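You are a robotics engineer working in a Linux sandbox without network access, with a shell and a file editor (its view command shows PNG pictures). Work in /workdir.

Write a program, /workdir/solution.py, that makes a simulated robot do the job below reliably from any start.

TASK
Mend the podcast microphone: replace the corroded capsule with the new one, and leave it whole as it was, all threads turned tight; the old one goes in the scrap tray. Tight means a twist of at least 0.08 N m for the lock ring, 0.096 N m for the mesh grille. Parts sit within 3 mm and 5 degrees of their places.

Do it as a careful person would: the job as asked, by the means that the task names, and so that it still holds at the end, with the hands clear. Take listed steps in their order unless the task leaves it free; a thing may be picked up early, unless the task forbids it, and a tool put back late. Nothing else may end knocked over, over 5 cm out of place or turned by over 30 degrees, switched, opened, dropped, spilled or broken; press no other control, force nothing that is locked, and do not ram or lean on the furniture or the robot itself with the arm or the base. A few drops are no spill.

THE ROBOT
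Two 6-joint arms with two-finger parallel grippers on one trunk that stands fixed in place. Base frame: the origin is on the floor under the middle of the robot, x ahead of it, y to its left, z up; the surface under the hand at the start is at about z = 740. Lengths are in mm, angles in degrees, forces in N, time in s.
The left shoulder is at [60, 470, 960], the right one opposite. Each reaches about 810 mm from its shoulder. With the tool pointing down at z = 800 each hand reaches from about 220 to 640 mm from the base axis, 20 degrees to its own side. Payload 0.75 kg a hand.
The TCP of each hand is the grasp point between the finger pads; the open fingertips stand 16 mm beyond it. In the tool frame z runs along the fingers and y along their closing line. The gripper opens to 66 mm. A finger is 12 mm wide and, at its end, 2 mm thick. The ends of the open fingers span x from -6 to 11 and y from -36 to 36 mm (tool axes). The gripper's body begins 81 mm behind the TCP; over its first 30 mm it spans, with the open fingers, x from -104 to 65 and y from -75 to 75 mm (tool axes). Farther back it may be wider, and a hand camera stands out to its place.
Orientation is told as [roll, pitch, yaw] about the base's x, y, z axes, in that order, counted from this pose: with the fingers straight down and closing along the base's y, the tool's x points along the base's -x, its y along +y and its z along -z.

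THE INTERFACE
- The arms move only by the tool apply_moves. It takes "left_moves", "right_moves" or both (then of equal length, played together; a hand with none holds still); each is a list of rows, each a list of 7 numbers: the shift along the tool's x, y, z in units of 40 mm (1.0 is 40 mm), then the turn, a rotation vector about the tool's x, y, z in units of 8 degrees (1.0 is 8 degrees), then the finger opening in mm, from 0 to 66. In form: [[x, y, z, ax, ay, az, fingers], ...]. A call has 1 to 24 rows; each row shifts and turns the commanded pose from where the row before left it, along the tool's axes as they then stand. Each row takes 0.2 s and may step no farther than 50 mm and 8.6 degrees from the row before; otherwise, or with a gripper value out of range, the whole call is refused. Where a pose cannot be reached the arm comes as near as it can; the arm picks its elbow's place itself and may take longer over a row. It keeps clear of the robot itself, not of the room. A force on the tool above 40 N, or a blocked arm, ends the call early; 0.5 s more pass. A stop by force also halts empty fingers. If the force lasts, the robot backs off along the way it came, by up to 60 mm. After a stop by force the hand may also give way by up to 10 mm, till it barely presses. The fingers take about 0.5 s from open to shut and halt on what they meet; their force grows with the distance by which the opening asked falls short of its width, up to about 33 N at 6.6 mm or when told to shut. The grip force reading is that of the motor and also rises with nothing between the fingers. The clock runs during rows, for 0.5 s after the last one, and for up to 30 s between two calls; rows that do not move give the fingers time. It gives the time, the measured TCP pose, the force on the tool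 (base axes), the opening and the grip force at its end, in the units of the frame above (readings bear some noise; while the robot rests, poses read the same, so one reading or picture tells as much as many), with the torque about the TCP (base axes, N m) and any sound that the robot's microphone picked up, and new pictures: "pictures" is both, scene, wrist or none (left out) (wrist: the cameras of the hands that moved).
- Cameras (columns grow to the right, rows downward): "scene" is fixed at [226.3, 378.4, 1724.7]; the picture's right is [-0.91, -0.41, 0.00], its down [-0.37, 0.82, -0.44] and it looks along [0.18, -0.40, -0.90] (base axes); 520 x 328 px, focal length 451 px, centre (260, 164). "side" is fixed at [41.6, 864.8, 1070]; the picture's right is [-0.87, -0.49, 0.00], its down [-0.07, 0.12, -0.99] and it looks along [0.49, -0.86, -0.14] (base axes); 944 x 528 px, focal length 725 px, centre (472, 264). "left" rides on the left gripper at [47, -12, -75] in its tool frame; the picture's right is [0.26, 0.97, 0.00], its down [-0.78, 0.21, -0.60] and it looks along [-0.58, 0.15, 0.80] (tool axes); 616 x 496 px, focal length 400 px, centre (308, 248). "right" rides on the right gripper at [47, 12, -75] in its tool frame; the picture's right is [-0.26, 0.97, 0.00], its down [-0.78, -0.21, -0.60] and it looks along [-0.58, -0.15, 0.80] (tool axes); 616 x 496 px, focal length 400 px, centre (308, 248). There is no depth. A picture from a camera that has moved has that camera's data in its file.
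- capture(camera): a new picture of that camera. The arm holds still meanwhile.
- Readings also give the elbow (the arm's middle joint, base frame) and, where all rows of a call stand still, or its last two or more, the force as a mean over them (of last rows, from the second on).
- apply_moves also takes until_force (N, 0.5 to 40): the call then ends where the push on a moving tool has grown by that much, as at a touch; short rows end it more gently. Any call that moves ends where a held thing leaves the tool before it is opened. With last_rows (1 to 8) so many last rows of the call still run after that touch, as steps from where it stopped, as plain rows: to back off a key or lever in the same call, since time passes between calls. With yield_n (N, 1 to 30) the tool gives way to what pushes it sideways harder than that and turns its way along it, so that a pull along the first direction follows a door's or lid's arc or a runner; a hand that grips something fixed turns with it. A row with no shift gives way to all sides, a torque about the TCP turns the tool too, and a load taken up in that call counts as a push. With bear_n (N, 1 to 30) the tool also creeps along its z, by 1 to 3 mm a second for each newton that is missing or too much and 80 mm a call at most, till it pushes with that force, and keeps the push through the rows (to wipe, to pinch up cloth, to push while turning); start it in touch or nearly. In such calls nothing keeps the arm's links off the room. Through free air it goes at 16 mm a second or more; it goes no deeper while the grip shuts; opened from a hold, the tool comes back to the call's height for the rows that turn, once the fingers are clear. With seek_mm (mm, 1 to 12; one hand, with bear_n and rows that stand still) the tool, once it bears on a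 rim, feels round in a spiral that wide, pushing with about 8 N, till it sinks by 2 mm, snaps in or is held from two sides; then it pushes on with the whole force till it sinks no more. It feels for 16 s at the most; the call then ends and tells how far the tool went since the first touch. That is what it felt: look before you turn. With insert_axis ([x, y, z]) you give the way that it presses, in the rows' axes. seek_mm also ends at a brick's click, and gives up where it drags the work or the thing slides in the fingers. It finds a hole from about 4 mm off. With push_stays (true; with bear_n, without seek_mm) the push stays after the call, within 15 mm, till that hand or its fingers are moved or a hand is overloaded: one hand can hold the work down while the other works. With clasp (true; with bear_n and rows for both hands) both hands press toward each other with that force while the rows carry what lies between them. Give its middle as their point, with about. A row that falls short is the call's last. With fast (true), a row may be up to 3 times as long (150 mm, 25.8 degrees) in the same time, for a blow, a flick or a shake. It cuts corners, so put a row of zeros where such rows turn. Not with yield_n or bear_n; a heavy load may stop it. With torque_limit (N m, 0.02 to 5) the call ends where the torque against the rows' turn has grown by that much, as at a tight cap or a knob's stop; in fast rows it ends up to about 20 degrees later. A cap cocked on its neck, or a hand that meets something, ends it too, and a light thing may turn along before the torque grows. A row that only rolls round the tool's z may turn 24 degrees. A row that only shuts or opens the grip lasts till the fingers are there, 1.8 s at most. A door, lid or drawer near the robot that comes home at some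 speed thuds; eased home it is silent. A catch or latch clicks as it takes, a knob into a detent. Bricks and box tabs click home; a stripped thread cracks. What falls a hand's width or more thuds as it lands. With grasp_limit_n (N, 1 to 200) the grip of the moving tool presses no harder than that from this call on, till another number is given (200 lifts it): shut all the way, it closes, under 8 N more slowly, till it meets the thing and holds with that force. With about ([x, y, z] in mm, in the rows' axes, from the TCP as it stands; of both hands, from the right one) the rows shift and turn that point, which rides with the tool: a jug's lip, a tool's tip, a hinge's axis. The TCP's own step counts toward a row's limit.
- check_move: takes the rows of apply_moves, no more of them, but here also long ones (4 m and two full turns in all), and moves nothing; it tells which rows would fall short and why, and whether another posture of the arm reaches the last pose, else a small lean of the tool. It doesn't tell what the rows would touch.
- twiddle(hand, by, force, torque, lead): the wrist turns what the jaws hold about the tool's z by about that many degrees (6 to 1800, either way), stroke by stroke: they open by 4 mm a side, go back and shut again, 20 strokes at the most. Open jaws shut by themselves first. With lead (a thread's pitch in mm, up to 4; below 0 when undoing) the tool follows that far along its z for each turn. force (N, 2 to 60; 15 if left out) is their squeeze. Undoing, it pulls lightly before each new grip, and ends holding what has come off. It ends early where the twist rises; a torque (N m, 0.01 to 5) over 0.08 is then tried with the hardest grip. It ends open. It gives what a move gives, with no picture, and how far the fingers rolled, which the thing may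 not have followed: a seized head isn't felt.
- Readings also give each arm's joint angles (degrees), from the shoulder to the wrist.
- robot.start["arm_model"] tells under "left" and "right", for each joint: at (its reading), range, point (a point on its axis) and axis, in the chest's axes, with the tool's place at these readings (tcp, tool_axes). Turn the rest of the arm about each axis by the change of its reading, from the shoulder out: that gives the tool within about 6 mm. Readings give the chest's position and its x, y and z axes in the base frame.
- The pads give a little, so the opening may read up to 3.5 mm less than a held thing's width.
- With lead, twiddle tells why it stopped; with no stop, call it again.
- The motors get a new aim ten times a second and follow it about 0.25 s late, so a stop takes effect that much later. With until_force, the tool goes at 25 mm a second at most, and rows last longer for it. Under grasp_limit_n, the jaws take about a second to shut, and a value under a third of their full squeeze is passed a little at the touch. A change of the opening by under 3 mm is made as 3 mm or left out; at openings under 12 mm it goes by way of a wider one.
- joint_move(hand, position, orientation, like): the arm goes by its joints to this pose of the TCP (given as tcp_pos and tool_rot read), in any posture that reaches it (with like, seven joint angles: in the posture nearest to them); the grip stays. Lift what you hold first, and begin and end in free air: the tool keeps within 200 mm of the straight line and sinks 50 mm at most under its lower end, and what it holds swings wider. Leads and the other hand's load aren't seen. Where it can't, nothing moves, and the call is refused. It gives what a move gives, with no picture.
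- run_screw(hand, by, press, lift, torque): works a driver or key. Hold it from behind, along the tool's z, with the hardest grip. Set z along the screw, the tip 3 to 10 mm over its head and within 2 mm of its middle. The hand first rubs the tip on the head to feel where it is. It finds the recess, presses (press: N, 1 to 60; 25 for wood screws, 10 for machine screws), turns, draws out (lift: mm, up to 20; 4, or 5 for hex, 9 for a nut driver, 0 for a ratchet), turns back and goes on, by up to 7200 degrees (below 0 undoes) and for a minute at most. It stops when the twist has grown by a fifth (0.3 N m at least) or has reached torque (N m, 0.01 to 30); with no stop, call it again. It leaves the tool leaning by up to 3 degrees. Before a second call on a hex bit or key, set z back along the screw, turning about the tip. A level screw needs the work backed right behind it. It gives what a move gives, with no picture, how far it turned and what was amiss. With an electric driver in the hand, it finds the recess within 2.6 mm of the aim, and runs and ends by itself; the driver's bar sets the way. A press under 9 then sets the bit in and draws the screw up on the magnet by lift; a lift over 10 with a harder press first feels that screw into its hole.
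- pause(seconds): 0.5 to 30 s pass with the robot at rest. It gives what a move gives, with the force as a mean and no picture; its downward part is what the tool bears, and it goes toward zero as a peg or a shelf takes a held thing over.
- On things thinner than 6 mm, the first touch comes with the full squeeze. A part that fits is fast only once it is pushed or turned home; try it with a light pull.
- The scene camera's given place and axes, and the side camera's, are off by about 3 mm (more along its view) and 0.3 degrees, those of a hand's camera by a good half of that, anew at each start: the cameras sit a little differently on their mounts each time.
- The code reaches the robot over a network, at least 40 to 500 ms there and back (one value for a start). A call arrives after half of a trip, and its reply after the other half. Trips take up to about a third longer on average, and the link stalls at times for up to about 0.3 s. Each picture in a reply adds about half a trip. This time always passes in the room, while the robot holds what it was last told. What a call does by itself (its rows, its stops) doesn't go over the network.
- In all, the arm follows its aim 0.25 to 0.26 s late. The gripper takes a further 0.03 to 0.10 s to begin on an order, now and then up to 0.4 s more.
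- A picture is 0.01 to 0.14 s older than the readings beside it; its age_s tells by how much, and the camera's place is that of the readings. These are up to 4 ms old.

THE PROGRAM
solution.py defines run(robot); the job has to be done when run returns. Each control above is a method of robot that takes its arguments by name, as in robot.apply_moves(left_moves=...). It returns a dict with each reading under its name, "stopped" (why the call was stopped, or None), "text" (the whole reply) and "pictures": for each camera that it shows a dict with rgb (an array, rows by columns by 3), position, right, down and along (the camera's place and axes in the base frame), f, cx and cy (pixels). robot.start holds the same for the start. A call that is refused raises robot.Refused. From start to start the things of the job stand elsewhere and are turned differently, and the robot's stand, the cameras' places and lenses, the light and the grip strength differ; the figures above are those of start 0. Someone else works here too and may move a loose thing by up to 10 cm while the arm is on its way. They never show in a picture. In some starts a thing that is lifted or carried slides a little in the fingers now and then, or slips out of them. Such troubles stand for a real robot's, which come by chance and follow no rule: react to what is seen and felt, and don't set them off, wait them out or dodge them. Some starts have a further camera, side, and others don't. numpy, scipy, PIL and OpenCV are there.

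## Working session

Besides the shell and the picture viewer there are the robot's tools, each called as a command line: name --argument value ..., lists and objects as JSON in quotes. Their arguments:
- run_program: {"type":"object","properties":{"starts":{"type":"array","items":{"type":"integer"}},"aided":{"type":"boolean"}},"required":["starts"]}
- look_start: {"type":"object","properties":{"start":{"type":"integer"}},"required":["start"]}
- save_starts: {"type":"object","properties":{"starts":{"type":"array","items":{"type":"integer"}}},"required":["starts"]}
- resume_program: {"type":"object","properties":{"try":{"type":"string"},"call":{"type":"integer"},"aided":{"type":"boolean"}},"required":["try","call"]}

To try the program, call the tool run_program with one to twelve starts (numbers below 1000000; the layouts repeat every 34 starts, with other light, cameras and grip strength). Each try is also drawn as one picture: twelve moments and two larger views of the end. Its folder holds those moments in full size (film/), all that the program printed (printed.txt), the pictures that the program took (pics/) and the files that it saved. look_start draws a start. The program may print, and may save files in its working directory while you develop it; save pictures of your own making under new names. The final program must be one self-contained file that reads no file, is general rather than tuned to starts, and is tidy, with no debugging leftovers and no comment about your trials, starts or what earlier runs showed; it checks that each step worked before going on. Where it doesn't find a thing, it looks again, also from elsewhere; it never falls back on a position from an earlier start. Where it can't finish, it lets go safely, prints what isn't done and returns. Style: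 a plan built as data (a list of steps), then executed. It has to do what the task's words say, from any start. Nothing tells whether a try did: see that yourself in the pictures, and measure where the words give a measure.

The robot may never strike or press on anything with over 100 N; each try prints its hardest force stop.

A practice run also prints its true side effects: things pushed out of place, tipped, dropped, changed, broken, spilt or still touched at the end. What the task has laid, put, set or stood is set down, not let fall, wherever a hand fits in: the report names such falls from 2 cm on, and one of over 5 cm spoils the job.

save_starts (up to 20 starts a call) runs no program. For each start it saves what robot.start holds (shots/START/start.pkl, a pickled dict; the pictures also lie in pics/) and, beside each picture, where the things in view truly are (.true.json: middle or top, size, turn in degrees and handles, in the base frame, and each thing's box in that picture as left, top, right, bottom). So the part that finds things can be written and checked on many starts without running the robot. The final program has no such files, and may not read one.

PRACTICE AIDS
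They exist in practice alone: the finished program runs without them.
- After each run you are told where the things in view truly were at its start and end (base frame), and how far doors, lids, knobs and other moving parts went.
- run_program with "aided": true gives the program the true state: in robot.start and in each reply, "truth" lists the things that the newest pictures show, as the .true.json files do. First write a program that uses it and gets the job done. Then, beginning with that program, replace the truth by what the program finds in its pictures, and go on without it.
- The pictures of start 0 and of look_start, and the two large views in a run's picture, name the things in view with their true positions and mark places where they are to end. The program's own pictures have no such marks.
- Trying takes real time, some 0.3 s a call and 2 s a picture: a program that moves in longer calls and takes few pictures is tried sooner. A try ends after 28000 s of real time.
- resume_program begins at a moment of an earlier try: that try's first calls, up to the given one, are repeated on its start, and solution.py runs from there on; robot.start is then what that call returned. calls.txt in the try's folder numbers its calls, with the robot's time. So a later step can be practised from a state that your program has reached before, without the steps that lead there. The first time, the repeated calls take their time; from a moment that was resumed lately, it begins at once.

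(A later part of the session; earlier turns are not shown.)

```bash
cd /workdir; cat src/00*.py src/10_geometry.py src/20_arm.py
```

```text
"""Mend the podcast microphone: take it apart, swap the capsule, put it together again.

Lengths are in mm, angles in degrees, forces in N and torques in N m.
"""
import copy

import cv2
import numpy as np
from scipy.spatial.transform import Rotation

UP = np.array([0.0, 0.0, 1.0])
TABLE_Z = 740.0
FINGERS_DOWN = np.diag([-1.0, 1.0, -1.0])


class Trouble(Exception):
    """A step did not work out."""


class Slipped(Trouble):
    """A part has left the fingers."""


# ---------------------------------------------------------------- geometry

def norm(v):
    return np.linalg.norm(v, axis=-1)


def unit(v):
    return v / np.maximum(norm(v), 1e-12)[..., None]


def flat(v):
    """The level part of a vector."""
    return np.asarray(v, float) * [1, 1, 0]


def turned(vector):
    """Rotation matrix of a rotation vector."""
    return cv2.Rodrigues(np.radians(np.asarray(vector, float)))[0]


def turn_of(matrix):
    """Rotation vector of a rotation matrix."""
    return np.degrees(Rotation.from_matrix(matrix).as_rotvec())


def angle(a, b):
    return np.degrees(np.arctan2(norm(np.cross(a, b)), a @ b))


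def swing(a, b):
    """The least rotation that takes direction a to direction b."""
    return turned(unit(np.cross(a, b)) * angle(a, b))


# ---------------------------------------------------------------- arms

BARE_TIP = np.array([[0.0, 0, 0], [0, 0, -1]])


class Chain:
    """Kinematics of one arm, from the model that the robot gives at the start."""

    def __init__(self, start, name):
        model = start["arm_model"][name]
        self.used = [i for i, (low, high) in enumerate(model["range"]) if high > low]
        origin, axes = np.array(start["chest position"]), np.array(start["chest axes"])
        self.rest = np.array(model["at"])[self.used]
        self.points = origin + np.array(model["point"])[self.used] @ axes
        self.axes = unit(np.array(model["axis"])[self.used] @ axes)
        self.low, self.high = np.array(model["range"])[self.used].T + [[3], [-3]]
        self.low[2] = 22.0
        self.tcp = origin + np.array(model["tcp"]) @ axes
        self.tool = Rotation.from_matrix((np.array(model["tool_axes"]) @ axes).T).as_matrix()
        self.shoulder = self.points[1]

    def forward(self, q, point=(0, 0, 0)):
        """Place of a point of the tool, the tool's axes and the Jacobian (per degree) at joint angles q."""
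        rot, shift, axes, points = np.eye(3), np.zeros(3), [], []
        for axis, pivot, by in zip(self.axes, self.points, q - self.rest):
            axes.append(rot @ axis)
            points.append(rot @ pivot + shift)
            step = turned(axis * by)
            shift, rot = shift + rot @ (pivot - step @ pivot), rot @ step
        place, axes = rot @ (self.tcp + self.tool @ point) + shift, np.array(axes)
        return place, rot @ self.tool, np.r_[np.radians(np.cross(axes, place - points)).T, axes.T]

    def solve(self, q, place, wanted, tip=None):
        """Joint angles near q that give the TCP a place and the tool the wanted axes, or None.

        With a tip (a point and a direction in the tool's axes) that point gets the place and that
        direction becomes the wanted one, while the last joint stays as it is.
        """
        q = np.array(q, float)
        for _ in range(40):
            if tip is None:
                p, axes, jac = self.forward(q)
                miss = np.r_[place - p, turn_of(wanted @ axes.T)]
            else:
                p, axes, jac = self.forward(q, tip[0])
                axis, jac = axes @ tip[1], jac[:, :5]
                jac[3:] -= np.outer(axis, axis @ jac[3:])
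                miss = np.r_[place - p, unit(np.cross(axis, wanted)) * angle(axis, wanted)]
            if abs(miss).max() < 0.005:
                return q
            step = np.linalg.solve(jac.T @ jac + 1e-4 * np.eye(jac.shape[1]), jac.T @ miss)
            q[:len(step)] += step * min(1.0, 15 / abs(step).max())
            q[2] = max(q[2], 5.0)
        return None

    def posture(self, place, lean, spin, tip, near=None):
        """Elbow-up joint angles within the joints' ranges for a tip's place and direction, or None."""
        bearing = np.degrees(np.arctan2(*(place - self.shoulder)[1::-1])) * self.axes[0, 2]
        q = self.solve(np.r_[[bearing, 30, 80, 0, 60] if near is None else near[:5], spin], place, lean, tip)
        return q if q is not None and (q >= self.low).all() and (q <= self.high).all() else None


class Arm:
    """One arm with soft, sticky joints, steered joint by joint through rows of tool steps.

    A joint rests anywhere within a band around its order plus its sag. So it is moved by
    ordering it past its goal by half that band, and then eased to the band's middle,
    where friction holds it.

    Moves steer the tip: the foot and the axis of the part that is held or about to be gripped,
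    in the tool's true axes. skew turns the wrist as it is read into the wrist as it truly is.
    """

    def __init__(self, robot, name):
        self.robot, self.name = robot, name
        self.chain = Chain(robot.start, name)
        self.read(robot.start)
        self.goal = self.q.copy()
        self.order = self.q - self.slack(self.q)[0]
        self.lead = np.zeros(6)
        self.bias = np.zeros(6)
        self.opening = 66.0
        self.skew = np.eye(3)
        self.tip = BARE_TIP

    def read(self, reply):
        self.reply = reply
        self.p = np.array(reply[self.name + "_tcp_pos"])
        self.axes = Rotation.from_euler("xyz", reply[self.name + "_tool_rot"], degrees=True).as_matrix() @ FINGERS_DOWN
        self.width = reply[self.name + "_gripper_width"]
        self.twist = -float(np.array(reply[self.name + "_wrist_torque"]) @ self.axes[:, 2])
        coarse = np.array(reply[self.name + "_joint angles"])[self.chain.used]
        fine = self.chain.solve(coarse, self.p, self.axes)
        self.q = coarse if fine is None else fine

    def error(self, spin):
        """The tool's true axes within its axes as read."""
        roll = turned(self.chain.tool.T @ self.chain.axes[5] * spin)
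        return roll.T @ self.skew @ roll

    def tip_pose(self, q):
        point, axis = self.tip @ self.error(q[5]).T
        place, axes, jac = self.chain.forward(q, point)
        return place, axes @ axis, jac

    def posture(self, place, spin, lean=UP, near=None, tip=None):
        return self.chain.posture(place, lean, spin, (self.tip if tip is None else tip) @ self.error(spin).T, near)

    @property
    def at(self):
        return self.tip_pose(self.q)[0]

    def slack(self, q):
        """Each joint's sag and half the width of its friction band."""
        p, axes, _ = self.chain.forward(q)
        reach = norm(flat(p - 170 * axes[:, 2] - self.chain.shoulder))
        return (np.array([0, 0.003 * reach - 0.3, 0.55, 0, 0, 0]),
                np.array([0.2, 0.3 + 0.001 * reach, 0.58, 0.2, 0.22, 0.33]))

    def order_for(self, q, lead):
        sag, band = self.slack(q)
        return q - sag - self.bias + band * lead

    def send(self, orders, **options):
        """Plays joint orders as rows. Gives the reason if the robot stopped them."""
        rows = []
        for order in orders:
            (p, axes, _), (p_end, axes_end, _) = self.chain.forward(self.order), self.chain.forward(order)
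            only_rolls = abs(order - self.order)[:5].max() < 1e-6
            turn = norm(turn_of(axes.T @ axes_end))
            count = int(max(norm(p_end - p) / 48, turn / (23.5 if only_rolls else 8.4))) + 1
            for q in np.linspace(self.order, order, count + 1)[1:]:
                p_next, axes_next, _ = self.chain.forward(q)
                row = np.r_[axes.T @ (p_next - p) / 40, turn_of(axes.T @ axes_next) / 8]
                if only_rolls:
                    row[:5] = 0
                rows.append([*map(float, row), float(self.opening)])
                p, axes = p_next, axes_next
            self.order = np.array(order)
        for i in range(0, len(rows), 24):
            self.read(self.robot.apply_moves(**{self.name + "_moves": rows[i:i + 24]}, **options))
            if self.reply["stopped"]:
                reason = self.reply["stopped"]
                show(self, "STOPPED")  # DEV
                self.order = self.q.copy()
                self.jump(self.q)
                return reason
        return None

    def follow(self, path, ease=True, **options):
        """Moves through the given joint angles."""
        orders = []
        for q in path:
            self.lead = np.clip(self.lead + (q - self.goal) / 0.06, -1, 1)
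            self.goal = np.array(q)
            orders.append(self.order_for(q, self.lead))
        if ease:
            self.lead = np.zeros(6)
            orders += [orders[-1]] * 3 + [self.order_for(self.goal, self.lead)]
        return self.send(orders, **options)

    def line(self, start, place, spin, pace):
        """Joint angles, pace mm apart, that take the tip straight from the posture start to stand at a place."""
        p, lean, _ = self.tip_pose(start)
        count = int(max(norm(place - p) / pace, angle(lean, UP) / 5, abs(spin - start[5]) / 7)) + 1
        path, q = [start], None
        for t in np.linspace(0, 1, count + 1)[1:]:
            q = self.posture(p + (place - p) * t, start[5] + (spin - start[5]) * t, unit(lean + (UP - lean) * t), path[-1])
            path += [] if q is None else [q]
        if q is None:
            raise Trouble("the %s hand does not reach %s" % (self.name, np.round(place)))
        return path[1:]

    def move(self, *places, spin=None, pace=35.0, **options):
        """Takes the tip through the places in straight lines."""
        path = [self.goal]
        for place in places:
            path += self.line(path[-1], np.asarray(place, float), self.goal[5] if spin is None else spin, pace)
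        return self.follow(path[1:], **options)

    def settle(self, place, across=0.6, height=1.0):
        """Corrects the tip's pose till it reads right, with the wrist and shoulder alone if they can do it."""
        for _ in range(8):
            p, lean, jac = self.tip_pose(self.q)
            miss = place - p
            if norm(miss[:2]) < across and abs(miss[2]) < height and angle(lean, UP) < 0.8:
                return
            self.goal = np.r_[self.q[:5], self.goal[5]]
            joints = [3, 4] + [1] * int(abs(miss[2]) > 0.8 * height)
            q = self.goal.copy()
            q[joints] += np.linalg.lstsq(jac[:len(joints), joints], miss[:len(joints)], rcond=None)[0]
            if norm(miss) > 6 or angle(self.tip_pose(q)[1], UP) > 0.6:
                q[:5] = self.line(self.q, place, self.q[5], 50)[-1][:5]
            driven = abs(q - self.goal) > 0.06
            self.follow([q])
            self.bias[1:3] += 0.2 * ((self.q - q).clip(-0.5, 0.5) * driven - 0.3 * self.bias)[1:3]

    def relax(self):
        """Stays where it is without pushing."""
        self.goal, self.lead = self.q.copy(), np.zeros(6)
        self.send([self.order_for(self.goal, self.lead)])

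    def jump(self, q):
        """Goes to a posture by the joints, after which the order is known exactly."""
        self.goal, self.lead = np.array(q), np.zeros(6)
        order = self.order_for(self.goal, self.lead)
        p, axes, _ = self.chain.forward(order)
        rpy = Rotation.from_matrix(axes @ FINGERS_DOWN).as_euler("xyz", degrees=True)
        try:
            self.read(self.robot.joint_move(hand=self.name, position=p.tolist(), orientation=rpy.tolist(),
                                            like=np.insert(order, 2, 0).tolist()))
        except self.robot.Refused:
            return False
        self.order = self.q.copy() if self.reply["stopped"] else order
        return not self.reply["stopped"]

    def roll(self, spin, rate=22.0, **options):
        """Turns the last joint alone, the others keeping their orders."""
        order = np.r_[self.order[:5], spin]
        self.goal = np.r_[self.goal[:5], spin]
        return self.send(np.linspace(self.order, order, int(abs(spin - self.order[5]) / rate) + 2)[1:], **options)

    def grip(self, opening, force=None):
        self.opening = opening
        return self.send([self.order] * 3, **({} if force is None else {"grasp_limit_n": force}))

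cat: 'src/00*.py': No such file or directory
```

```bash
cd /workdir; cat src/30_vision.py src/33_marks.py
```

```text
# ---------------------------------------------------------------- vision

ROUND = np.array([[np.cos(a), np.sin(a), 0.0] for a in np.linspace(0, 2 * np.pi, 120, endpoint=False)])
# A finger in the tool's axes, y counted from its inner face: its corners, and three edges that show.
FINGER = np.array([[x, y, z] for z, xs, ys in ((15.6, (-1.6, 8), (0, 3)), (-46, (-14.6, 21), (0, 27)))
                   for x in xs for y in ys])
PAD = np.array([3.0, 0.0, 8.0])
FINGER_EDGES = np.array([[[-11.22, 0, -30], [-1.58, 0, 15.55]],
                         [[-1.58, 0, 15.55], [7.97, 0, 15.49]],
                         [[7.97, 2.88, 15.49], [14.43, 15.01, -15]]])


class View:
    """A picture with its camera's place, and a mask of what is not hidden by the hand."""

    def __init__(self, picture):
        self.centre = np.array(picture["position"], float)
        self.axes = np.array([picture["right"], picture["down"], picture["along"]], float)
        self.f, self.middle = picture["f"], np.array([picture["cx"], picture["cy"]]) - 0.5
        self.rgb = np.asarray(picture["rgb"], np.uint8)
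        self.tone = cv2.GaussianBlur(np.sqrt(self.rgb.astype(np.float32) + 8) * 16, (0, 0), 0.7)
        self.free = np.zeros(self.rgb.shape[:2], np.uint8)
        self.free[2:-2, 2:-2] = 1

    def project(self, points):
        local = (points - self.centre) @ self.axes.T
        return local[..., :2] / np.maximum(local[..., 2:], 5) * self.f + self.middle

    def unsquashed(self, centre, direction, share):
        """The view in which a thing that is squashed to a share of its width counts as round."""
        view, squash = copy.copy(self), np.eye(3) + (share - 1) * np.outer(direction, direction)
        view.centre, view.axes = centre + np.linalg.solve(squash, self.centre - centre), self.axes @ squash
        return view

    def pick(self, image, pixels):
        index = np.round(pixels).astype(int)
        return image[index[..., 1].clip(0, image.shape[0] - 1), index[..., 0].clip(0, image.shape[1] - 1)]

    def sees(self, pixels):
        return self.pick(self.free, pixels) > 0

    def cover(self, points, margin=0):
        """Mask of the pixels that the convex hull of the points covers."""
        mask = np.zeros_like(self.free)
        hull = cv2.convexHull(self.project(points).round().astype(np.int32))
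        cv2.fillConvexPoly(mask, hull, 1)
        if margin:
            cv2.polylines(mask, [hull], True, int(margin > 0), 2 * abs(margin))
        return mask > 0

    def hide(self, points, margin):
        self.free[self.cover(points, margin)] = 0

    def nearest_edges(self, tone, pixels, normals, reach):
        """For each outline pixel, the distance to the best edge along its normal and that edge's weight."""
        steps = np.arange(-reach - 1, reach + 1.25, 0.5)
        grid = pixels[:, None] + steps[None, :, None] * normals[:, None]
        tangents = (normals[:, ::-1] * [1, -1])[:, None]
        strip = sum(cv2.remap(tone, (grid + k * tangents).astype(np.float32), None, cv2.INTER_LINEAR,
                              borderMode=cv2.BORDER_REPLICATE) for k in (-1.2, 0, 1.2)) / 3
        slope = norm(strip[:, 2:] - strip[:, :-2]) * self.sees(grid[:, 1:-1])
        before, here, after, steps = slope[:, :-2], slope[:, 1:-1], slope[:, 2:], steps[2:-2]
        peaks = here * ((here >= before) & (here > after)) * np.exp(-0.5 * (steps / reach) ** 2)
        best = np.arange(len(pixels)), peaks.argmax(1)
        before, here, after = before[best], here[best] * (peaks[best] > 0), after[best]
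        between = ((after - before) / np.maximum(2 * here - before - after, 1e-3)).clip(-1, 1)
        return steps[best[1]] + 0.25 * between, (here / 8).clip(0, 1) ** 2


def disc(radius):
    return cv2.getStructuringElement(cv2.MORPH_ELLIPSE, (2 * int(round(radius)) + 1,) * 2)


def lathe(profile, origin=0.0, axis=UP):
    """Points on the circles (radius, height) around an axis."""
    return origin + np.concatenate([ROUND * r + UP * z for r, z in profile]) @ swing(UP, axis).T


def along_curve(points, pixels, gap, keep=None):
    """Points gap pixels apart on a closed curve, with their outward normals in the picture."""
    steps = np.roll(pixels, -1, 0) - pixels
    lengths = norm(steps) + 1e-9
    ends = np.r_[0, np.cumsum(lengths)]
    at = np.linspace(0, ends[-1], int(min(ends[-1] / gap, 400)) + 1, endpoint=False)
    i = np.searchsorted(ends, at, "right") - 1
    share = ((at - ends[i]) / lengths[i])[:, None]
    found = points[i] * (1 - share) + np.roll(points, -1, 0)[i] * share
    normals = steps[i][:, ::-1] * [1, -1] / lengths[i, None]
    normals *= np.sign((normals * (pixels[i] - pixels.mean(0))).sum())
    return (found, normals) if keep is None else (found[keep[i]], normals[keep[i]])


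def outline(view, shape, origin, axis, gap):
    """The visible edges of a shape: points in its own frame, and their normals in the picture.

    A shape lists convex turned pieces from the bottom up. Each has a profile and creases
    (radius, height, side), which show on the near side (1), the far side (-1) or all round (0).
    """
    frame = swing(UP, axis)
    eye = frame.T @ (view.centre - origin)
    points, normals, covers, tags = [], [], [], []
    for k, (profile, creases) in reversed(list(enumerate(shape))):
        ring = lathe(profile)
        pixels = view.project(origin + ring @ frame.T)
        hull = cv2.convexHull(pixels.astype(np.float32), returnPoints=False)[:, 0]
        rim = pixels[hull]
        sides = unit((np.roll(rim, -1, 0) - rim)[:, ::-1] * [1, -1])
        sides *= np.sign((sides * (rim - rim.mean(0))).sum())
        own = sides, (sides * rim).sum(1)
        curves = [along_curve(ring[hull], rim, gap)]
        for r, z, side in creases:
            circle = ROUND * r + UP * z
            curves.append(along_curve(circle, view.project(origin + circle @ frame.T), gap,
                                      side * (ROUND @ eye - r) >= 0))
        for is_crease, (curve, across) in enumerate(curves):
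            pixels = view.project(origin + curve @ frame.T)
            shown = np.ones(len(curve), bool)
            for other, offsets in covers:
                shown &= (pixels @ other.T - offsets).max(1) > 1.5
            if is_crease:
                shown &= (pixels @ own[0].T - own[1]).max(1) < -2
            points.append(curve[shown])
            normals.append(across[shown])
            tags.append(np.full(shown.sum(), 10 * k + is_crease))  # DEV
        covers.append(own)
    outline.tags = np.concatenate(tags)  # DEV
    return np.concatenate(points), np.concatenate(normals)


def robust_step(slopes, gaps, strength, reach, change, spread):
    """The step of some unknowns that closes most gaps to the edges, and how uncertain they remain."""
    step = np.zeros(len(spread))
    for width in (1, 0.8, 0.6, 0.4, 0.3, 0.3):
        weights = strength / (1 + ((gaps - slopes @ step) / (reach * width)) ** 2) ** 2 / 4
        normal = slopes.T @ (slopes * weights[:, None]) + np.diag(spread ** -2)
        step = np.linalg.solve(normal, slopes.T @ (weights * gaps) - change / spread ** 2)
    return step, np.sqrt(np.diag(np.linalg.inv(normal)))


class Match:
    """Lays a shape's outline on a picture's edges, shifting it and tilting it about a pivot.

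    spread is how far the guess may be off: three shifts and two tilts, in the axes of frame.
    score is the share of the outline that ends on an edge. A meshed thing is full of edges,
    so there only those count fully that have a smooth surface outside them.
    """

    def __init__(self, view, shape, origin, axis, pivot, spread, meshed=False, frame=np.eye(3)):
        self.view, self.shape, self.spread = view, shape, np.array(spread, float)
        self.guess, self.frame = (origin, axis, pivot), frame
        self.tone, self.meshed = view.tone, meshed
        if meshed:
            top = origin + axis * shape[-1][0][-1][1]
            self.tone = cv2.morphologyEx(view.tone, cv2.MORPH_OPEN, disc(1.3 * view.f / norm(top - view.centre)))
        self.score, self.change, self.doubt = 0.0, np.zeros(5), self.spread
        self.dev = None  # DEV
        for change in self.candidates(6 if meshed else 4):
            score, change, doubt = self.refine(change)
            if score > self.score:
                self.score, self.change, self.doubt = score, change, doubt
                self.dev = self.last  # DEV
        self.origin, self.axis = self.pose(self.change)

    def pose(self, change):
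        origin, axis, pivot = self.guess
        tilt = turned(self.frame[:, :2] @ change[3:])
        return pivot + tilt @ (origin - pivot) + self.frame @ change[:3], tilt @ axis

    def edges(self, change, gap):
        """The outline's pixels and normals, and how the pixels move with the five unknowns."""
        origin, axis = self.pose(change)
        points, normals = outline(self.view, self.shape, origin, axis, gap)
        self.local = points  # DEV
        points = origin + points @ swing(UP, axis).T
        arms = points - self.guess[2] - self.frame @ change[:3]
        pixels = self.view.project(points)
        moves = [*self.frame.T, *(np.radians(np.cross(about, arms)) for about in self.frame.T[:2])]
        return pixels, normals, np.stack([(self.view.project(points + m / 100) - pixels) * 100 for m in moves], -1)

    def candidates(self, count):
        """A few distinct poses that fit roughly, found by a random search on blurred edge maps."""
        view = self.view
        pixels, normals, motion = self.edges(np.zeros(5), 5.0)
        gx, gy = cv2.Sobel(self.tone, -1, 1, 0) / 8, cv2.Sobel(self.tone, -1, 0, 1) / 8
        xx, xy, yy = (gx * gx).sum(2), (gx * gy).sum(2), (gy * gy).sum(2)
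        maps = []
        for c, s in ROUND[:60:6, :2].astype(np.float32):
            across = np.maximum(c * c * xx + 2 * c * s * xy + s * s * yy, 0)
            edge = ((np.sqrt(across) - 1.5 * np.sqrt(abs(xx + yy - across)) - 2) / 10).clip(0, 1) * view.free
            maps.append(np.where(view.free, cv2.GaussianBlur(cv2.dilate(edge, np.ones((3, 3))), (0, 0), 2), 0.2))
        maps = np.array(maps)
        way = np.round(np.arctan2(normals[:, 1], normals[:, 0]) / np.pi * len(maps)).astype(int) % len(maps)
        busy = cv2.GaussianBlur(((np.sqrt(xx + yy) - 3) / 8).clip(0, 1), (0, 0), 1.5)

        def best_first(changes):
            index = (pixels + (changes @ motion.reshape(-1, 5).T).reshape(len(changes), -1, 2)).round().astype(int)
            hits = maps[way, index[..., 1].clip(0, maps.shape[1] - 1), index[..., 0].clip(0, maps.shape[2] - 1)]
            if self.meshed:
                hits = hits * (1 - 0.7 * view.pick(busy, index + 7 * normals))
            return changes[np.argsort(0.003 * ((changes / self.spread) ** 2).sum(1) - hits.mean(1))]

        random = np.random.default_rng(0)
        changes = np.r_[np.zeros((1, 5)), random.normal(size=(4000, 5)) * self.spread * 1.2]
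        for scale in (0.3, 0.12):
            changes = best_first(changes)[:40]
            changes = np.r_[changes, np.repeat(changes, 30, 0) + random.normal(size=(1200, 5)) * self.spread * scale]
        changes, slopes = best_first(changes), (motion * normals[:, :, None]).sum(1)
        while count and len(changes):
            yield changes[0]
            changes, count = changes[abs((changes - changes[0]) @ slopes.T).mean(1) > 3], count - 1

    def refine(self, change):
        change, scores = np.array(change), []
        for reach in (8, 5, 3, 2, 2):
            pixels, normals, motion = self.edges(change, 3.0)
            shown = self.view.sees(pixels)
            if shown.sum() < 12:
                return 0.0, change, self.spread
            pixels, normals, slopes = pixels[shown], normals[shown], (motion * normals[:, :, None]).sum(1)[shown]
            gaps, strength = self.view.nearest_edges(self.tone if reach > 2 else self.view.tone, pixels, normals, reach)
            step, doubt = robust_step(slopes, gaps, strength, reach, change, self.spread)
            change += step
            good = strength * (abs(gaps - slopes @ step) < reach / 2)
            if self.meshed:
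                good = good * (1 - 0.6 * self.view.nearest_edges(self.view.tone, pixels + 6 * normals, normals, 2)[1])
            scores.append(good.mean())
        self.last = dict(U=pixels, N=normals, e=gaps - slopes @ step, good=good, w=strength, K=outline.tags[shown], P=self.local[shown])  # DEV
        return (scores[2] + scores[4]) / 2, change, doubt


CELL = 2.0
GRID = np.stack(np.meshgrid(np.arange(120, 760, CELL), np.arange(-340, 480, CELL), [TABLE_Z], indexing="ij"), -1)[:, :, 0]


def hues(view):
    """Log brightness, yellow against blue, and red against green."""
    r, g, b = np.log(cv2.GaussianBlur(view.rgb.astype(np.float32), (0, 0), 0.8) + 10).transpose(2, 0, 1)
    return (r + g + b) / 3, (r + g) / 2 - b, r - g


def ramp(values, none, full):
    return ((values - none) / (full - none)).clip(0, 1)


def blue_marks(view):
    return ramp(hues(view)[1], -0.4, -1.1)


def red_marks(view):
    _, yellow, red = hues(view)
    return ramp(red - 0.5 * yellow, 0.25, 0.6)


def yellow_marks(view):
    """Yellower than the wood."""
    light, yellow, red = hues(view)
    wood = min(np.percentile(yellow[light >= np.median(light)], 75), 0.45)
    return ramp(yellow - wood, 0.15, 0.33) * ramp(red, 0.6, 0.45)


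def dark_marks(view):
    light, yellow, _ = hues(view)
    return ramp(light - np.percentile(light[view.free > 0], 70), -0.3, -0.7) * ramp(abs(yellow), 0.5, 0.3)


def speckle_marks(view):
    """Fine contrast in all directions, as on mesh and small metal parts."""
    return ramp(np.sqrt(cv2.cornerMinEigenVal(view.tone.mean(2), 5).clip(0)), 1.0, 5.0)


def cell(plan, place):
    return plan[tuple(((place - GRID[0, 0])[:2] / CELL).round().astype(int).clip(0, np.array(plan.shape) - 1))]


def blurred(plan, mm):
    return cv2.GaussianBlur(plan.astype(np.float32), (0, 0), mm / CELL)


def spots(view, thing):
    """Places on the table where a thing's marks stand out from their surroundings, with their strengths."""
    marks, height, size = thing.marks
    pixels = view.project(GRID + UP * height)
    shown = view.sees(pixels)
    plan = view.pick(marks(view), pixels) * shown
    response = blurred(plan, size) - 1.5 * blurred(plan, 2.5 * size) / (blurred(shown, 2.5 * size) + 0.05)
    peaks = (response == cv2.dilate(response, disc(2 * size / CELL))) & (response > 0.04) & shown
    return [(GRID[peaks][i], response[peaks][i]) for i in np.argsort(-response[peaks])]


def bare_table(view, near):
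    """Which cells of the grid show the bare table top, whose colour is sampled around a place on it."""
    pixels = view.project(GRID)
    light, yellow, red = (view.pick(hue, pixels) for hue in hues(view))
    sample = (abs(norm(GRID - near) - 110) < 40) & view.sees(pixels)
    sample &= light > np.percentile(light[sample], 75) - 0.5
    light, yellow, red = (hue - np.median(hue[sample]) for hue in (light, yellow, red))
    glare = view.pick(view.rgb[..., 0], pixels) > 245
    bare = view.sees(pixels) & (light > -0.9) & (abs(yellow - 0.05) < 0.19 + 0.08 * glare) & (abs(red) < 0.12 + 0.08 * glare)
    bare &= view.pick(speckle_marks(view), pixels) < 0.15
    _, patches = cv2.connectedComponents(cv2.morphologyEx(bare.astype(np.uint8), cv2.MORPH_OPEN, disc(8 / CELL)))
    return (patches > 0) & (np.bincount(patches.ravel())[patches] * CELL ** 2 > 5000)
```

```bash
cd /workdir; cat src/35_shapes.py src/40_hand.py
```

```text
# ---------------------------------------------------------------- the things

BODY = [([(54, 1.2), (54, 9), (52.5, 10.5)], []), ([(20.5, 16.2), (20.5, 95)], [])]
THREAD = [([(17.5, 95), (17.5, 103)], [(17.5, 103, 1)])]
NECK = [([(13, 103), (13, 113)], [(13, 113, 1), (9.25, 113, 0)])]
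FLANGE = [([(12.55, 8.5), (12.55, 11)], [])]
HEAD = [(10, 11), (10, 29.5), (9, 30.6)]
OLD_CAPSULE = FLANGE + [(HEAD, [])]
NEW_CAPSULE = FLANGE + [(HEAD, [(10, 29.5, 1), (8.05, 30.6, 0)])]
RING = [([(16.3, 0), (16.3, 13.5)], [(16.3, 13.5, 1), (10.25, 13.5, 1)])]
GRILLE = [([(20.4, 0), (20.4, 51.5), (18.6, 56.2), (15.5, 58)], [(20.4, 15.2, 1)])]
FOAM = [([(25.7, 0), (27.5, 3), (27.5, 46), (26.6, 50.5), (24.1, 54.3), (20.3, 56.9), (15.8, 57.8)], [])]


def raised(shape, by):
    return [([(r, z + by) for r, z in profile], [(r, z + by, side) for r, z, side in creases])
            for profile, creases in shape]


class Part:
    """A round part that stands upright.

    marks names what shows it in a picture, at which height and over what radius. seat is the height
    of its foot on the microphone, and rise how far it stands above that. hold is the height of the
    TCP above its foot in a grip; width and squeeze belong to that grip. tight is its thread's least twist.
    """

    def __init__(self, name, shape, marks, seat, hold, width, squeeze, tight=None):
        self.name, self.shape, self.marks = name, shape, marks
        self.seat, self.hold, self.width, self.squeeze, self.tight = seat, hold, width, squeeze, tight
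        self.meshed, self.soft = shape is GRILLE, shape is FOAM
        self.place, self.rise = None, 0.0

    @property
    def height(self):
        return self.shape[-1][0][-1][1]

    @property
    def profile(self):
        return [point for profile, _ in self.shape for point in profile]

    def fills(self, opening):
        return abs(opening - self.width) < 4

    def tip(self, tilt=0.0, inset=PAD[0]):
        """Its foot and axis in the axes of a tool that grips it with that tilt, inset from the roll axis."""
        axis = turned([0, tilt, 0]) @ -UP
        return np.array([[inset, 0, PAD[2]] - axis * (self.hold - PAD[2]), axis])

    def distance(self, points):
        """How far the points stay from it."""
        across, height = norm(flat(points - self.place)), points[..., 2] - self.place[2]
        return np.min([np.maximum(across - max(profile)[0], height - profile[-1][1]) for profile, _ in self.shape], 0)


class Microphone(Part):
    """The body with whatever parts are on it."""

    def __init__(self, parts):
        super().__init__("microphone", BODY, None, seat=0, hold=92, width=40, squeeze=30)
        self.parts = parts
        self.rebuild()

    def add(self, part, rise):
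        self.parts += [] if part in self.parts else [part]
        part.place, part.rise = None, rise
        self.rebuild()

    def remove(self, part):
        self.parts.remove(part)
        self.rebuild()

    def rebuild(self):
        shapes = [raised(part.shape, part.seat + part.rise) for part in self.parts]
        if len(shapes) > 2:
            self.shape = BODY + sum(shapes[2:], [])
        elif len(shapes) == 2:
            (_, (head, creases)), ring = shapes
            self.shape = BODY + THREAD + ring + [([(head[0][0], ring[0][0][1][1])] + head[1:], creases)]
        else:
            self.shape = BODY + THREAD + NECK + sum(shapes, [])
        self.meshed = len(shapes) == 3
        self.marks = (blue_marks, 136, 18) if len(shapes) == 4 else (dark_marks, 10, 35)


class Tray:
    """The yellow scrap tray."""
    name, size, height, floor = "scrap tray", np.array([112.0, 82.0]), 26.0, 4.0

    def __init__(self):
        self.place, self.axes = None, np.eye(3)

    def distance(self, points):
        local = (points - self.place) @ self.axes
        return np.maximum((abs(local[..., :2]) - self.size / 2).max(-1), local[..., 2] - self.height)

    def spot(self, view, confirm=False):
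        """Lays its rectangle on the yellow in a picture. What is hidden or black counts neither for nor against it.

        With confirm, a glimpse will do, but only if it agrees with the known place.
        """
        pixels = view.project(GRID + UP * 0.6 * self.height)
        yellow = view.pick(yellow_marks(view), pixels)
        votes = ((2 * yellow - 1) * view.sees(pixels) * (1 - view.pick(dark_marks(view), pixels))).astype(np.float32)
        patch, fits = GRID[:71, :71] - GRID[35, 35], []
        for axes in [self.axes] if confirm else [turned(UP * yaw) for yaw in range(0, 180, 6)]:
            inside = (abs(patch @ axes)[..., :2] < self.size / 2).all(-1)
            share = blurred(cv2.filter2D(votes, -1, inside / inside.sum()), 4) - (norm(GRID - self.place) / 300 if confirm else 0)
            fits.append((share.max(), GRID.reshape(-1, 3)[share.argmax()], axes))
        share, place, axes = max(fits, key=lambda fit: fit[0])
        log("  tray", place, turn_of(axes), float(share))  # DEV
        if share < (0.15 if confirm else 0.5) or confirm and norm(place - self.place) > 14:
            return False
        self.place, self.axes = place, axes
        return True


# ---------------------------------------------------------------- hands

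class Hand(Arm):
    """An arm with its camera and the part that it holds."""

    def __init__(self, robot, name):
        super().__init__(robot, name)
        view = View(robot.capture(camera=name)["pictures"][name])
        self.lens = view.axes @ self.axes
        self.told_mount = self.mount = self.axes.T @ (view.centre - self.p)
        self.mounts = []
        self.lean_doubt = 3.0
        self.held, self.parked = None, False

    @property
    def tool(self):
        return self.axes @ self.error(self.q[5])

    @property
    def tilt(self):
        return np.degrees(np.arctan2(-self.tip[1, 0], -self.tip[1, 2]))

    def picture(self):
        view = View(self.robot.capture(camera=self.name)["pictures"][self.name])
        if self.width > 65 and len(self.mounts) < 5:
            self.find_mount(view)
        view.centre, view.axes = self.p + self.tool @ self.mount, self.lens @ self.tool.T
        return view

    def mask(self, view):
        """Hides the fingers and what they hold."""
        for side in (-1, 1):
            view.hide(self.p + (FINGER + [0, self.width / 2, 0]) * [1, side, 1] @ self.tool.T, 5)
        if self.held:
            view.hide(lathe(self.held.profile, *self.tip_pose(self.q)[:2]), 5)
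        return view

    def find_mount(self, view):
        """Learns where the camera sits on the hand from the edges of the open fingers."""
        ends = np.concatenate([(FINGER_EDGES + [0, 33, 0]) * [1, side, 1] for side in (-1, 1)])
        ways = np.repeat(ends[:, 1] - ends[:, 0], 14, 0)
        points = np.repeat(ends[:, 0], 14, 0) + ways * np.tile(np.linspace(0.12, 0.88, 14), len(ends))[:, None]
        view.centre, view.axes = self.told_mount.copy(), self.lens
        for reach in (18, 12, 8, 5, 3, 2):
            pixels = view.project(points)
            normals = unit(view.project(points + ways / 10) - pixels)[:, ::-1] * [1, -1]
            gaps, strength = view.nearest_edges(view.tone, pixels, normals, reach)
            slopes = np.stack([((view.project(points - e / 100) - pixels) * normals).sum(1) * 100 for e in np.eye(3)], 1)
            step, _ = robust_step(slopes, gaps, strength, reach, view.centre - self.told_mount, np.full(3, 2.0))
            view.centre += step
        if (strength * (abs(gaps - slopes @ step) < 1)).mean() > 0.5:
            self.mounts.append(view.centre)
            self.mount = np.median(self.mounts, 0)

    def fit(self, view, thing, guess, spread):
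        return Match(view, thing.shape, guess, UP, self.p, (spread, spread, 3, self.lean_doubt, self.lean_doubt), thing.meshed)

    def sight(self, thing, spread, view=None):
        """Corrects a thing's place from a picture. A tall thing, being upright, also corrects the skew."""
        view = view or self.mask(self.picture())
        match = self.fit(view, thing, thing.place, spread)
        seen(self, view, thing, match)  # DEV
        if match.score < 0.5:
            return False
        thing.place = match.origin + (match.axis - UP) * thing.height
        if thing.height > 100 and match.doubt[3:].max() < 0.2 and not self.held:
            fix = swing(match.axis, UP)
            thing.place = self.p + fix @ (match.origin - self.p)
            self.correct(fix)
            self.lean_doubt = 0.7
        return True

    def correct(self, fix):
        """Notes that the hand is truly turned by fix, in the base's axes, from what was thought."""
        wrist = self.chain.forward(np.r_[self.q[:5], 0])[1]
        self.skew = wrist.T @ fix @ wrist @ self.skew

    def close_on(self, part, foot, squeeze):
        """Shuts the fingers on a part that stands between them. Tells whether they hold it."""
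        self.grip(part.width - 1 if part.soft else 0.0, squeeze)
        show(self, "grip " + part.name)  # DEV
        if not part.fills(self.width):
            self.grip(66.0)
            return False
        point, axis = np.array([foot - self.p, UP]) @ self.tool * [1, 0, 1]
        self.held, self.tip = part, np.array([point, unit(axis)])
        return True

    def let_go(self):
        """Takes the load off the fingers and opens them."""
        part, self.held = self.held, None
        self.relax()
        self.grip(min(66.0, part.width + 17))

    def send(self, orders, **options):
        reason = super().send(orders, **options)
        if self.held and ("left the tool" in str(reason) or not self.held.fills(self.width)):
            raise Slipped("the %s has slipped from the fingers" % self.held.name)
        return reason

    def check_hold(self, view):
        """Measures how the held part sits between the fingers."""
        part, best = self.held, None
        shares = (0.94, 0.9, 0.98, 0.86, 0.82) if part.soft else (1,)
        for spread, share in [(spread, share) for spread in ((2, 0.5, 3, 0.5, 2), (4, 0.5, 6, 0.5, 9)) for share in shares]:
            match = Match(view.unsquashed(self.p, self.tool[:, 1], share), part.shape, *self.tip_pose(self.q)[:2],
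                          self.p + self.tool @ PAD, spread, part.meshed, self.tool)
            best = match if best is None or match.score > best.score else best
            if best.score > (0.5 if part.meshed else 0.75):
                break
        seen(self, view, part, best, True)  # DEV
        if best.score > 0.4:
            self.tip = np.array([best.origin - self.p, best.axis]) @ self.tool
        elif part.soft and part.marks[0](view)[view.cover(lathe(part.profile, *self.tip_pose(self.q)[:2]))].mean() < 0.4:
            raise Slipped("the %s has slipped from the fingers" % part.name)
```

```bash
cd /workdir; cat src/50_bench.py
```

```text
# ---------------------------------------------------------------- the bench

HOUSING = np.array([[x, y, z] for x in np.linspace(-104, 65, 9) for y in np.linspace(-75, 75, 7)
                    for z in (-81, -110, -140, -170, -200) if abs(y) < 40 or abs(x) < 45])
SPINS = (0, 25, -25, 50, -50, 75, -75, 100, -100, 130, -130)
TILTS = range(0, 36, 5)
HANDY_REACH = 545.0


class Bench:
    """Knows where things stand, finds them again and takes the hands to them."""

    def __init__(self, robot):
        self.robot = robot
        self.left, self.right = self.hands = Hand(robot, "left"), Hand(robot, "right")
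        self.foam = Part("foam windscreen", FOAM, (blue_marks, 29, 18), seat=107, hold=41, width=52, squeeze=12)
        self.grille = Part("mesh grille", GRILLE, (speckle_marks, 40, 14), seat=95, hold=35, width=40, squeeze=18, tight=0.096)
        self.ring = Part("lock ring", RING, (red_marks, 8, 12), seat=105, hold=18, width=32, squeeze=15, tight=0.08)
        self.old = Part("corroded capsule", OLD_CAPSULE, (speckle_marks, 22, 7), seat=104, hold=31, width=19, squeeze=15)
        self.new = Part("new capsule", NEW_CAPSULE, (speckle_marks, 27, 6), seat=104, hold=31, width=19, squeeze=15)
        self.mic = Microphone([self.old, self.ring, self.grille, self.foam])
        self.tray = Tray()
        self.idle_twists = []
        self.table, self.bare = np.ones(GRID.shape[:2], bool), np.zeros(GRID.shape[:2], bool)

    def standing(self, *but):
        things = self.mic, self.tray, self.foam, self.grille, self.ring, self.old, self.new
        return [thing for thing in things if thing.place is not None and thing not in but]

    def scene(self):
        return View(self.robot.capture(camera="scene")["pictures"]["scene"])

    # -------- getting about

    def above(self, place):
        """The point over a place at which a tip clears everything on the table."""
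        return np.r_[place[:2], max(place[2], TABLE_Z + self.mic.height + 14)]

    def rise(self, hand):
        """Draws the hand straight up, as far as it reaches, till it is clear."""
        place, lean, _ = hand.tip_pose(hand.goal)
        lowest = place[2] if hand.held else hand.p[2] - 18
        lift = self.above(flat(place))[2] - lowest
        path = [hand.posture(place + UP * z, hand.goal[5], lean, hand.goal) for z in np.arange(lift, 0, -15)[::-1]]
        path = [q for q in path if q is not None]
        if lift > 3 and path:
            hand.follow(path, ease=False)

    def travel(self, hand, place, spin=0.0, tip=None):
        """Takes a tip to a place by way of free air, with the other hand out of the way."""
        for other in self.hands:
            if other is not hand:
                self.park(other)
        if tip is None and norm(place - hand.at) < 15:
            hand.move(place, pace=8)
            return
        self.rise(hand)
        hand.parked = False
        if tip is not None:
            hand.tip = tip
        if not hand.held:
            hand.opening = 66.0
        hand.move(self.above(place), place, spin=spin, pace=28)

    def park(self, hand):
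        if not hand.parked:
            self.rise(hand)
            hand.tip = BARE_TIP
            hand.move(hand.chain.shoulder * [1, 1.25, 0] + [230, 0, TABLE_Z + 270], spin=0)
            hand.parked = True

    def stance(self, hand, part, place, tilt):
        """The least spin with which a hand reaches a part at a place and keeps clear of the rest, or None."""
        tip = part.tip(tilt)
        fingers = np.concatenate([(np.linspace(FINGER[:4], FINGER[4:], 5).reshape(-1, 3) + [0, part.width / 2 + 9, 0]) * [1, side, 1]
                                  for side in (-1, 1)])
        others = [thing for thing in self.standing(part) if norm(flat(thing.place - place)) > 15]
        for spin in SPINS:
            q = hand.posture(place, spin, tip=tip)
            if q is None or q[2] < 30 or hand.posture(self.above(place), spin, near=q, tip=tip) is None:
                continue
            tcp, axes, _ = hand.chain.forward(q)
            if all(thing.distance(tcp + points @ axes.T).min() > gap for thing in others
                   for points, gap in ((HOUSING, 14), (fingers, 5))):
                return spin
        return None

    def tilt_for(self, hand, part, *places):
        """The least tilt of the grip with which a hand can carry a part between the places, or None."""
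        return next((tilt for tilt in TILTS if all(self.stance(hand, part, p, tilt) is not None for p in places)), None)

    def overlook(self, hand, place, least_tilt=0, spin=0.0, distance=370.0):
        """A wide picture of a place from above."""
        aim = hand.mount + distance * unit(hand.lens[2] - 0.2 * hand.lens[1])
        for tilt in range(least_tilt, 46, 5):
            axis = turned([0, tilt, 0]) @ -UP
            q = hand.posture(place, spin, tip=np.array([aim, axis]))
            if q is not None:
                tip = np.array([PAD, axis])
                station = self.above(hand.chain.forward(q, PAD)[0] - UP * 35) + UP * 35
                if hand.posture(station, spin, tip=tip) is not None:
                    held_tip = hand.tip
                    self.travel(hand, station, spin, tip)
                    hand.tip = held_tip if hand.held else tip
                    break
        return hand.mask(hand.picture())

    # -------- finding things

    def recognise(self, hand, view, thing):
        """Looks for a thing anywhere on the table in a hand's picture."""
        size = thing.marks[2]
        guesses = [place for place, _ in spots(view, thing) if cell(self.table, place)
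                   and all(other.distance(place) > 0 for other in self.standing(thing))]
        matches = [hand.fit(view, thing, place, 2 + 0.3 * size) for place in guesses[:3]]
        for match in matches:  # DEV
            seen(hand, view, thing, match)  # DEV
        best = max(matches, key=lambda match: match.score, default=None)
        if best is None or best.score < 0.45:
            return False
        thing.place = best.origin
        return True

    def search(self, hand, thing):
        """Looks for a thing around its last place, where the scene camera suggests it, and then all over the table."""
        def places():
            if thing.place is not None:
                yield from ((thing.place, spin) for spin in (0, 50))
            hints = [place for place, _ in spots(self.scene(), thing) if cell(blurred(self.bare, 25), place) > 0.35
                     and all(other.distance(place) > 10 for other in self.standing(thing))]
            yield from ((place, 0) for place in hints[:3])
            yield from ((place, spin) for spin in (0, 40) for place in self.lookouts())

        for place, spin in places():
            if self.recognise(hand, self.overlook(hand, place, spin=spin), thing):
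                return
        raise Trouble("the %s is nowhere to be seen" % thing.name)

    def find_tray(self, hand):
        """Looks for the tray from the hand, from the scene camera, and then from all over the table."""
        def views():
            yield self.scene()
            if self.tray.place is not None:
                yield self.overlook(hand, self.tray.place)
            self.park(hand)
            yield self.scene()
            yield from (self.overlook(hand, place) for place in self.lookouts())

        if not any(self.tray.spot(view) for view in views()):
            raise Trouble("the scrap tray is nowhere to be seen")

    def lookouts(self):
        return GRID[60::75, 50::75][self.table[60::75, 50::75]]

    def align(self, hand):
        """Learns how the hand is truly turned, by a slanting look at the microphone from afar."""
        view = self.overlook(hand, self.mic.place + UP * 40, least_tilt=15)
        sighted = copy.copy(self.mic)
        if hand.sight(sighted, 15, view):
            seen_at, known_at = flat(sighted.place - hand.p), flat(self.mic.place - hand.p)
            if angle(seen_at, known_at) < 9 and abs(norm(seen_at) - norm(known_at)) < 15:
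                hand.correct(swing(seen_at, known_at))
        log("align", hand.name, turn_of(hand.skew), hand.mount, len(hand.mounts))  # DEV

    def note_bare(self, view):
        self.bare |= bare_table(view, self.mic.place)
        if self.bare.mean() > 0.1:
            self.table = cv2.dilate(self.bare.astype(np.uint8), disc(60 / CELL)) > 0

    def room(self, *but):
        """For each cell of the grid, how far it is from anything that stands on the table, and from its edge."""
        bare = self.bare.copy()
        for thing in but:
            bare |= thing.distance(GRID) < 25
        room = cv2.distanceTransform(bare.astype(np.uint8), cv2.DIST_L2, 5) * CELL
        return np.min([room] + [thing.distance(flat(GRID) + UP * (thing.place[2] + 1)) - 8 for thing in self.standing(*but)], 0)

    def berth(self):
        """Where the microphone is worked on: where it stands, or the nearest free place within handy reach."""
        mic, shoulder = self.mic, self.left.chain.shoulder
        if norm(flat(mic.place - shoulder)) < HANDY_REACH + 12:
            return mic.place
        cost = norm(GRID - mic.place) + 9 * (norm(flat(GRID - shoulder)) - HANDY_REACH).clip(0) + 2 * (75 - self.room(mic)).clip(0)
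        return mic.place + flat(GRID.reshape(-1, 3)[cost.argmin()] - mic.place)

    def free_spot(self, hand, taker):
        """The handiest bare spot where one hand can stand the part that it holds and the taker can pick it up."""
        part, berth = hand.held, self.berth()
        room = np.minimum(self.room(), np.minimum(norm(GRID - berth), norm(GRID - self.mic.place)) - 90)
        reaches = np.array([norm(flat(GRID - each.chain.shoulder)) for each in (hand, taker)])
        cost = norm(GRID - berth) + 3 * (abs(reaches - 420) - 100).clip(0).max(0) + 8 * (55 - room).clip(0)
        cost[room < max(part.profile)[0] + 6] = np.inf
        while cost.min() < np.inf:
            spot = GRID.reshape(-1, 3)[cost.argmin()]
            if self.stance(hand, part, spot, hand.tilt) is not None and self.tilt_for(taker, part, spot) is not None:
                return spot
            cost[(norm(GRID - spot) < 25) | (reaches.max(0) > 700)] = np.inf
        raise Trouble("there is no room for the %s" % part.name)
```

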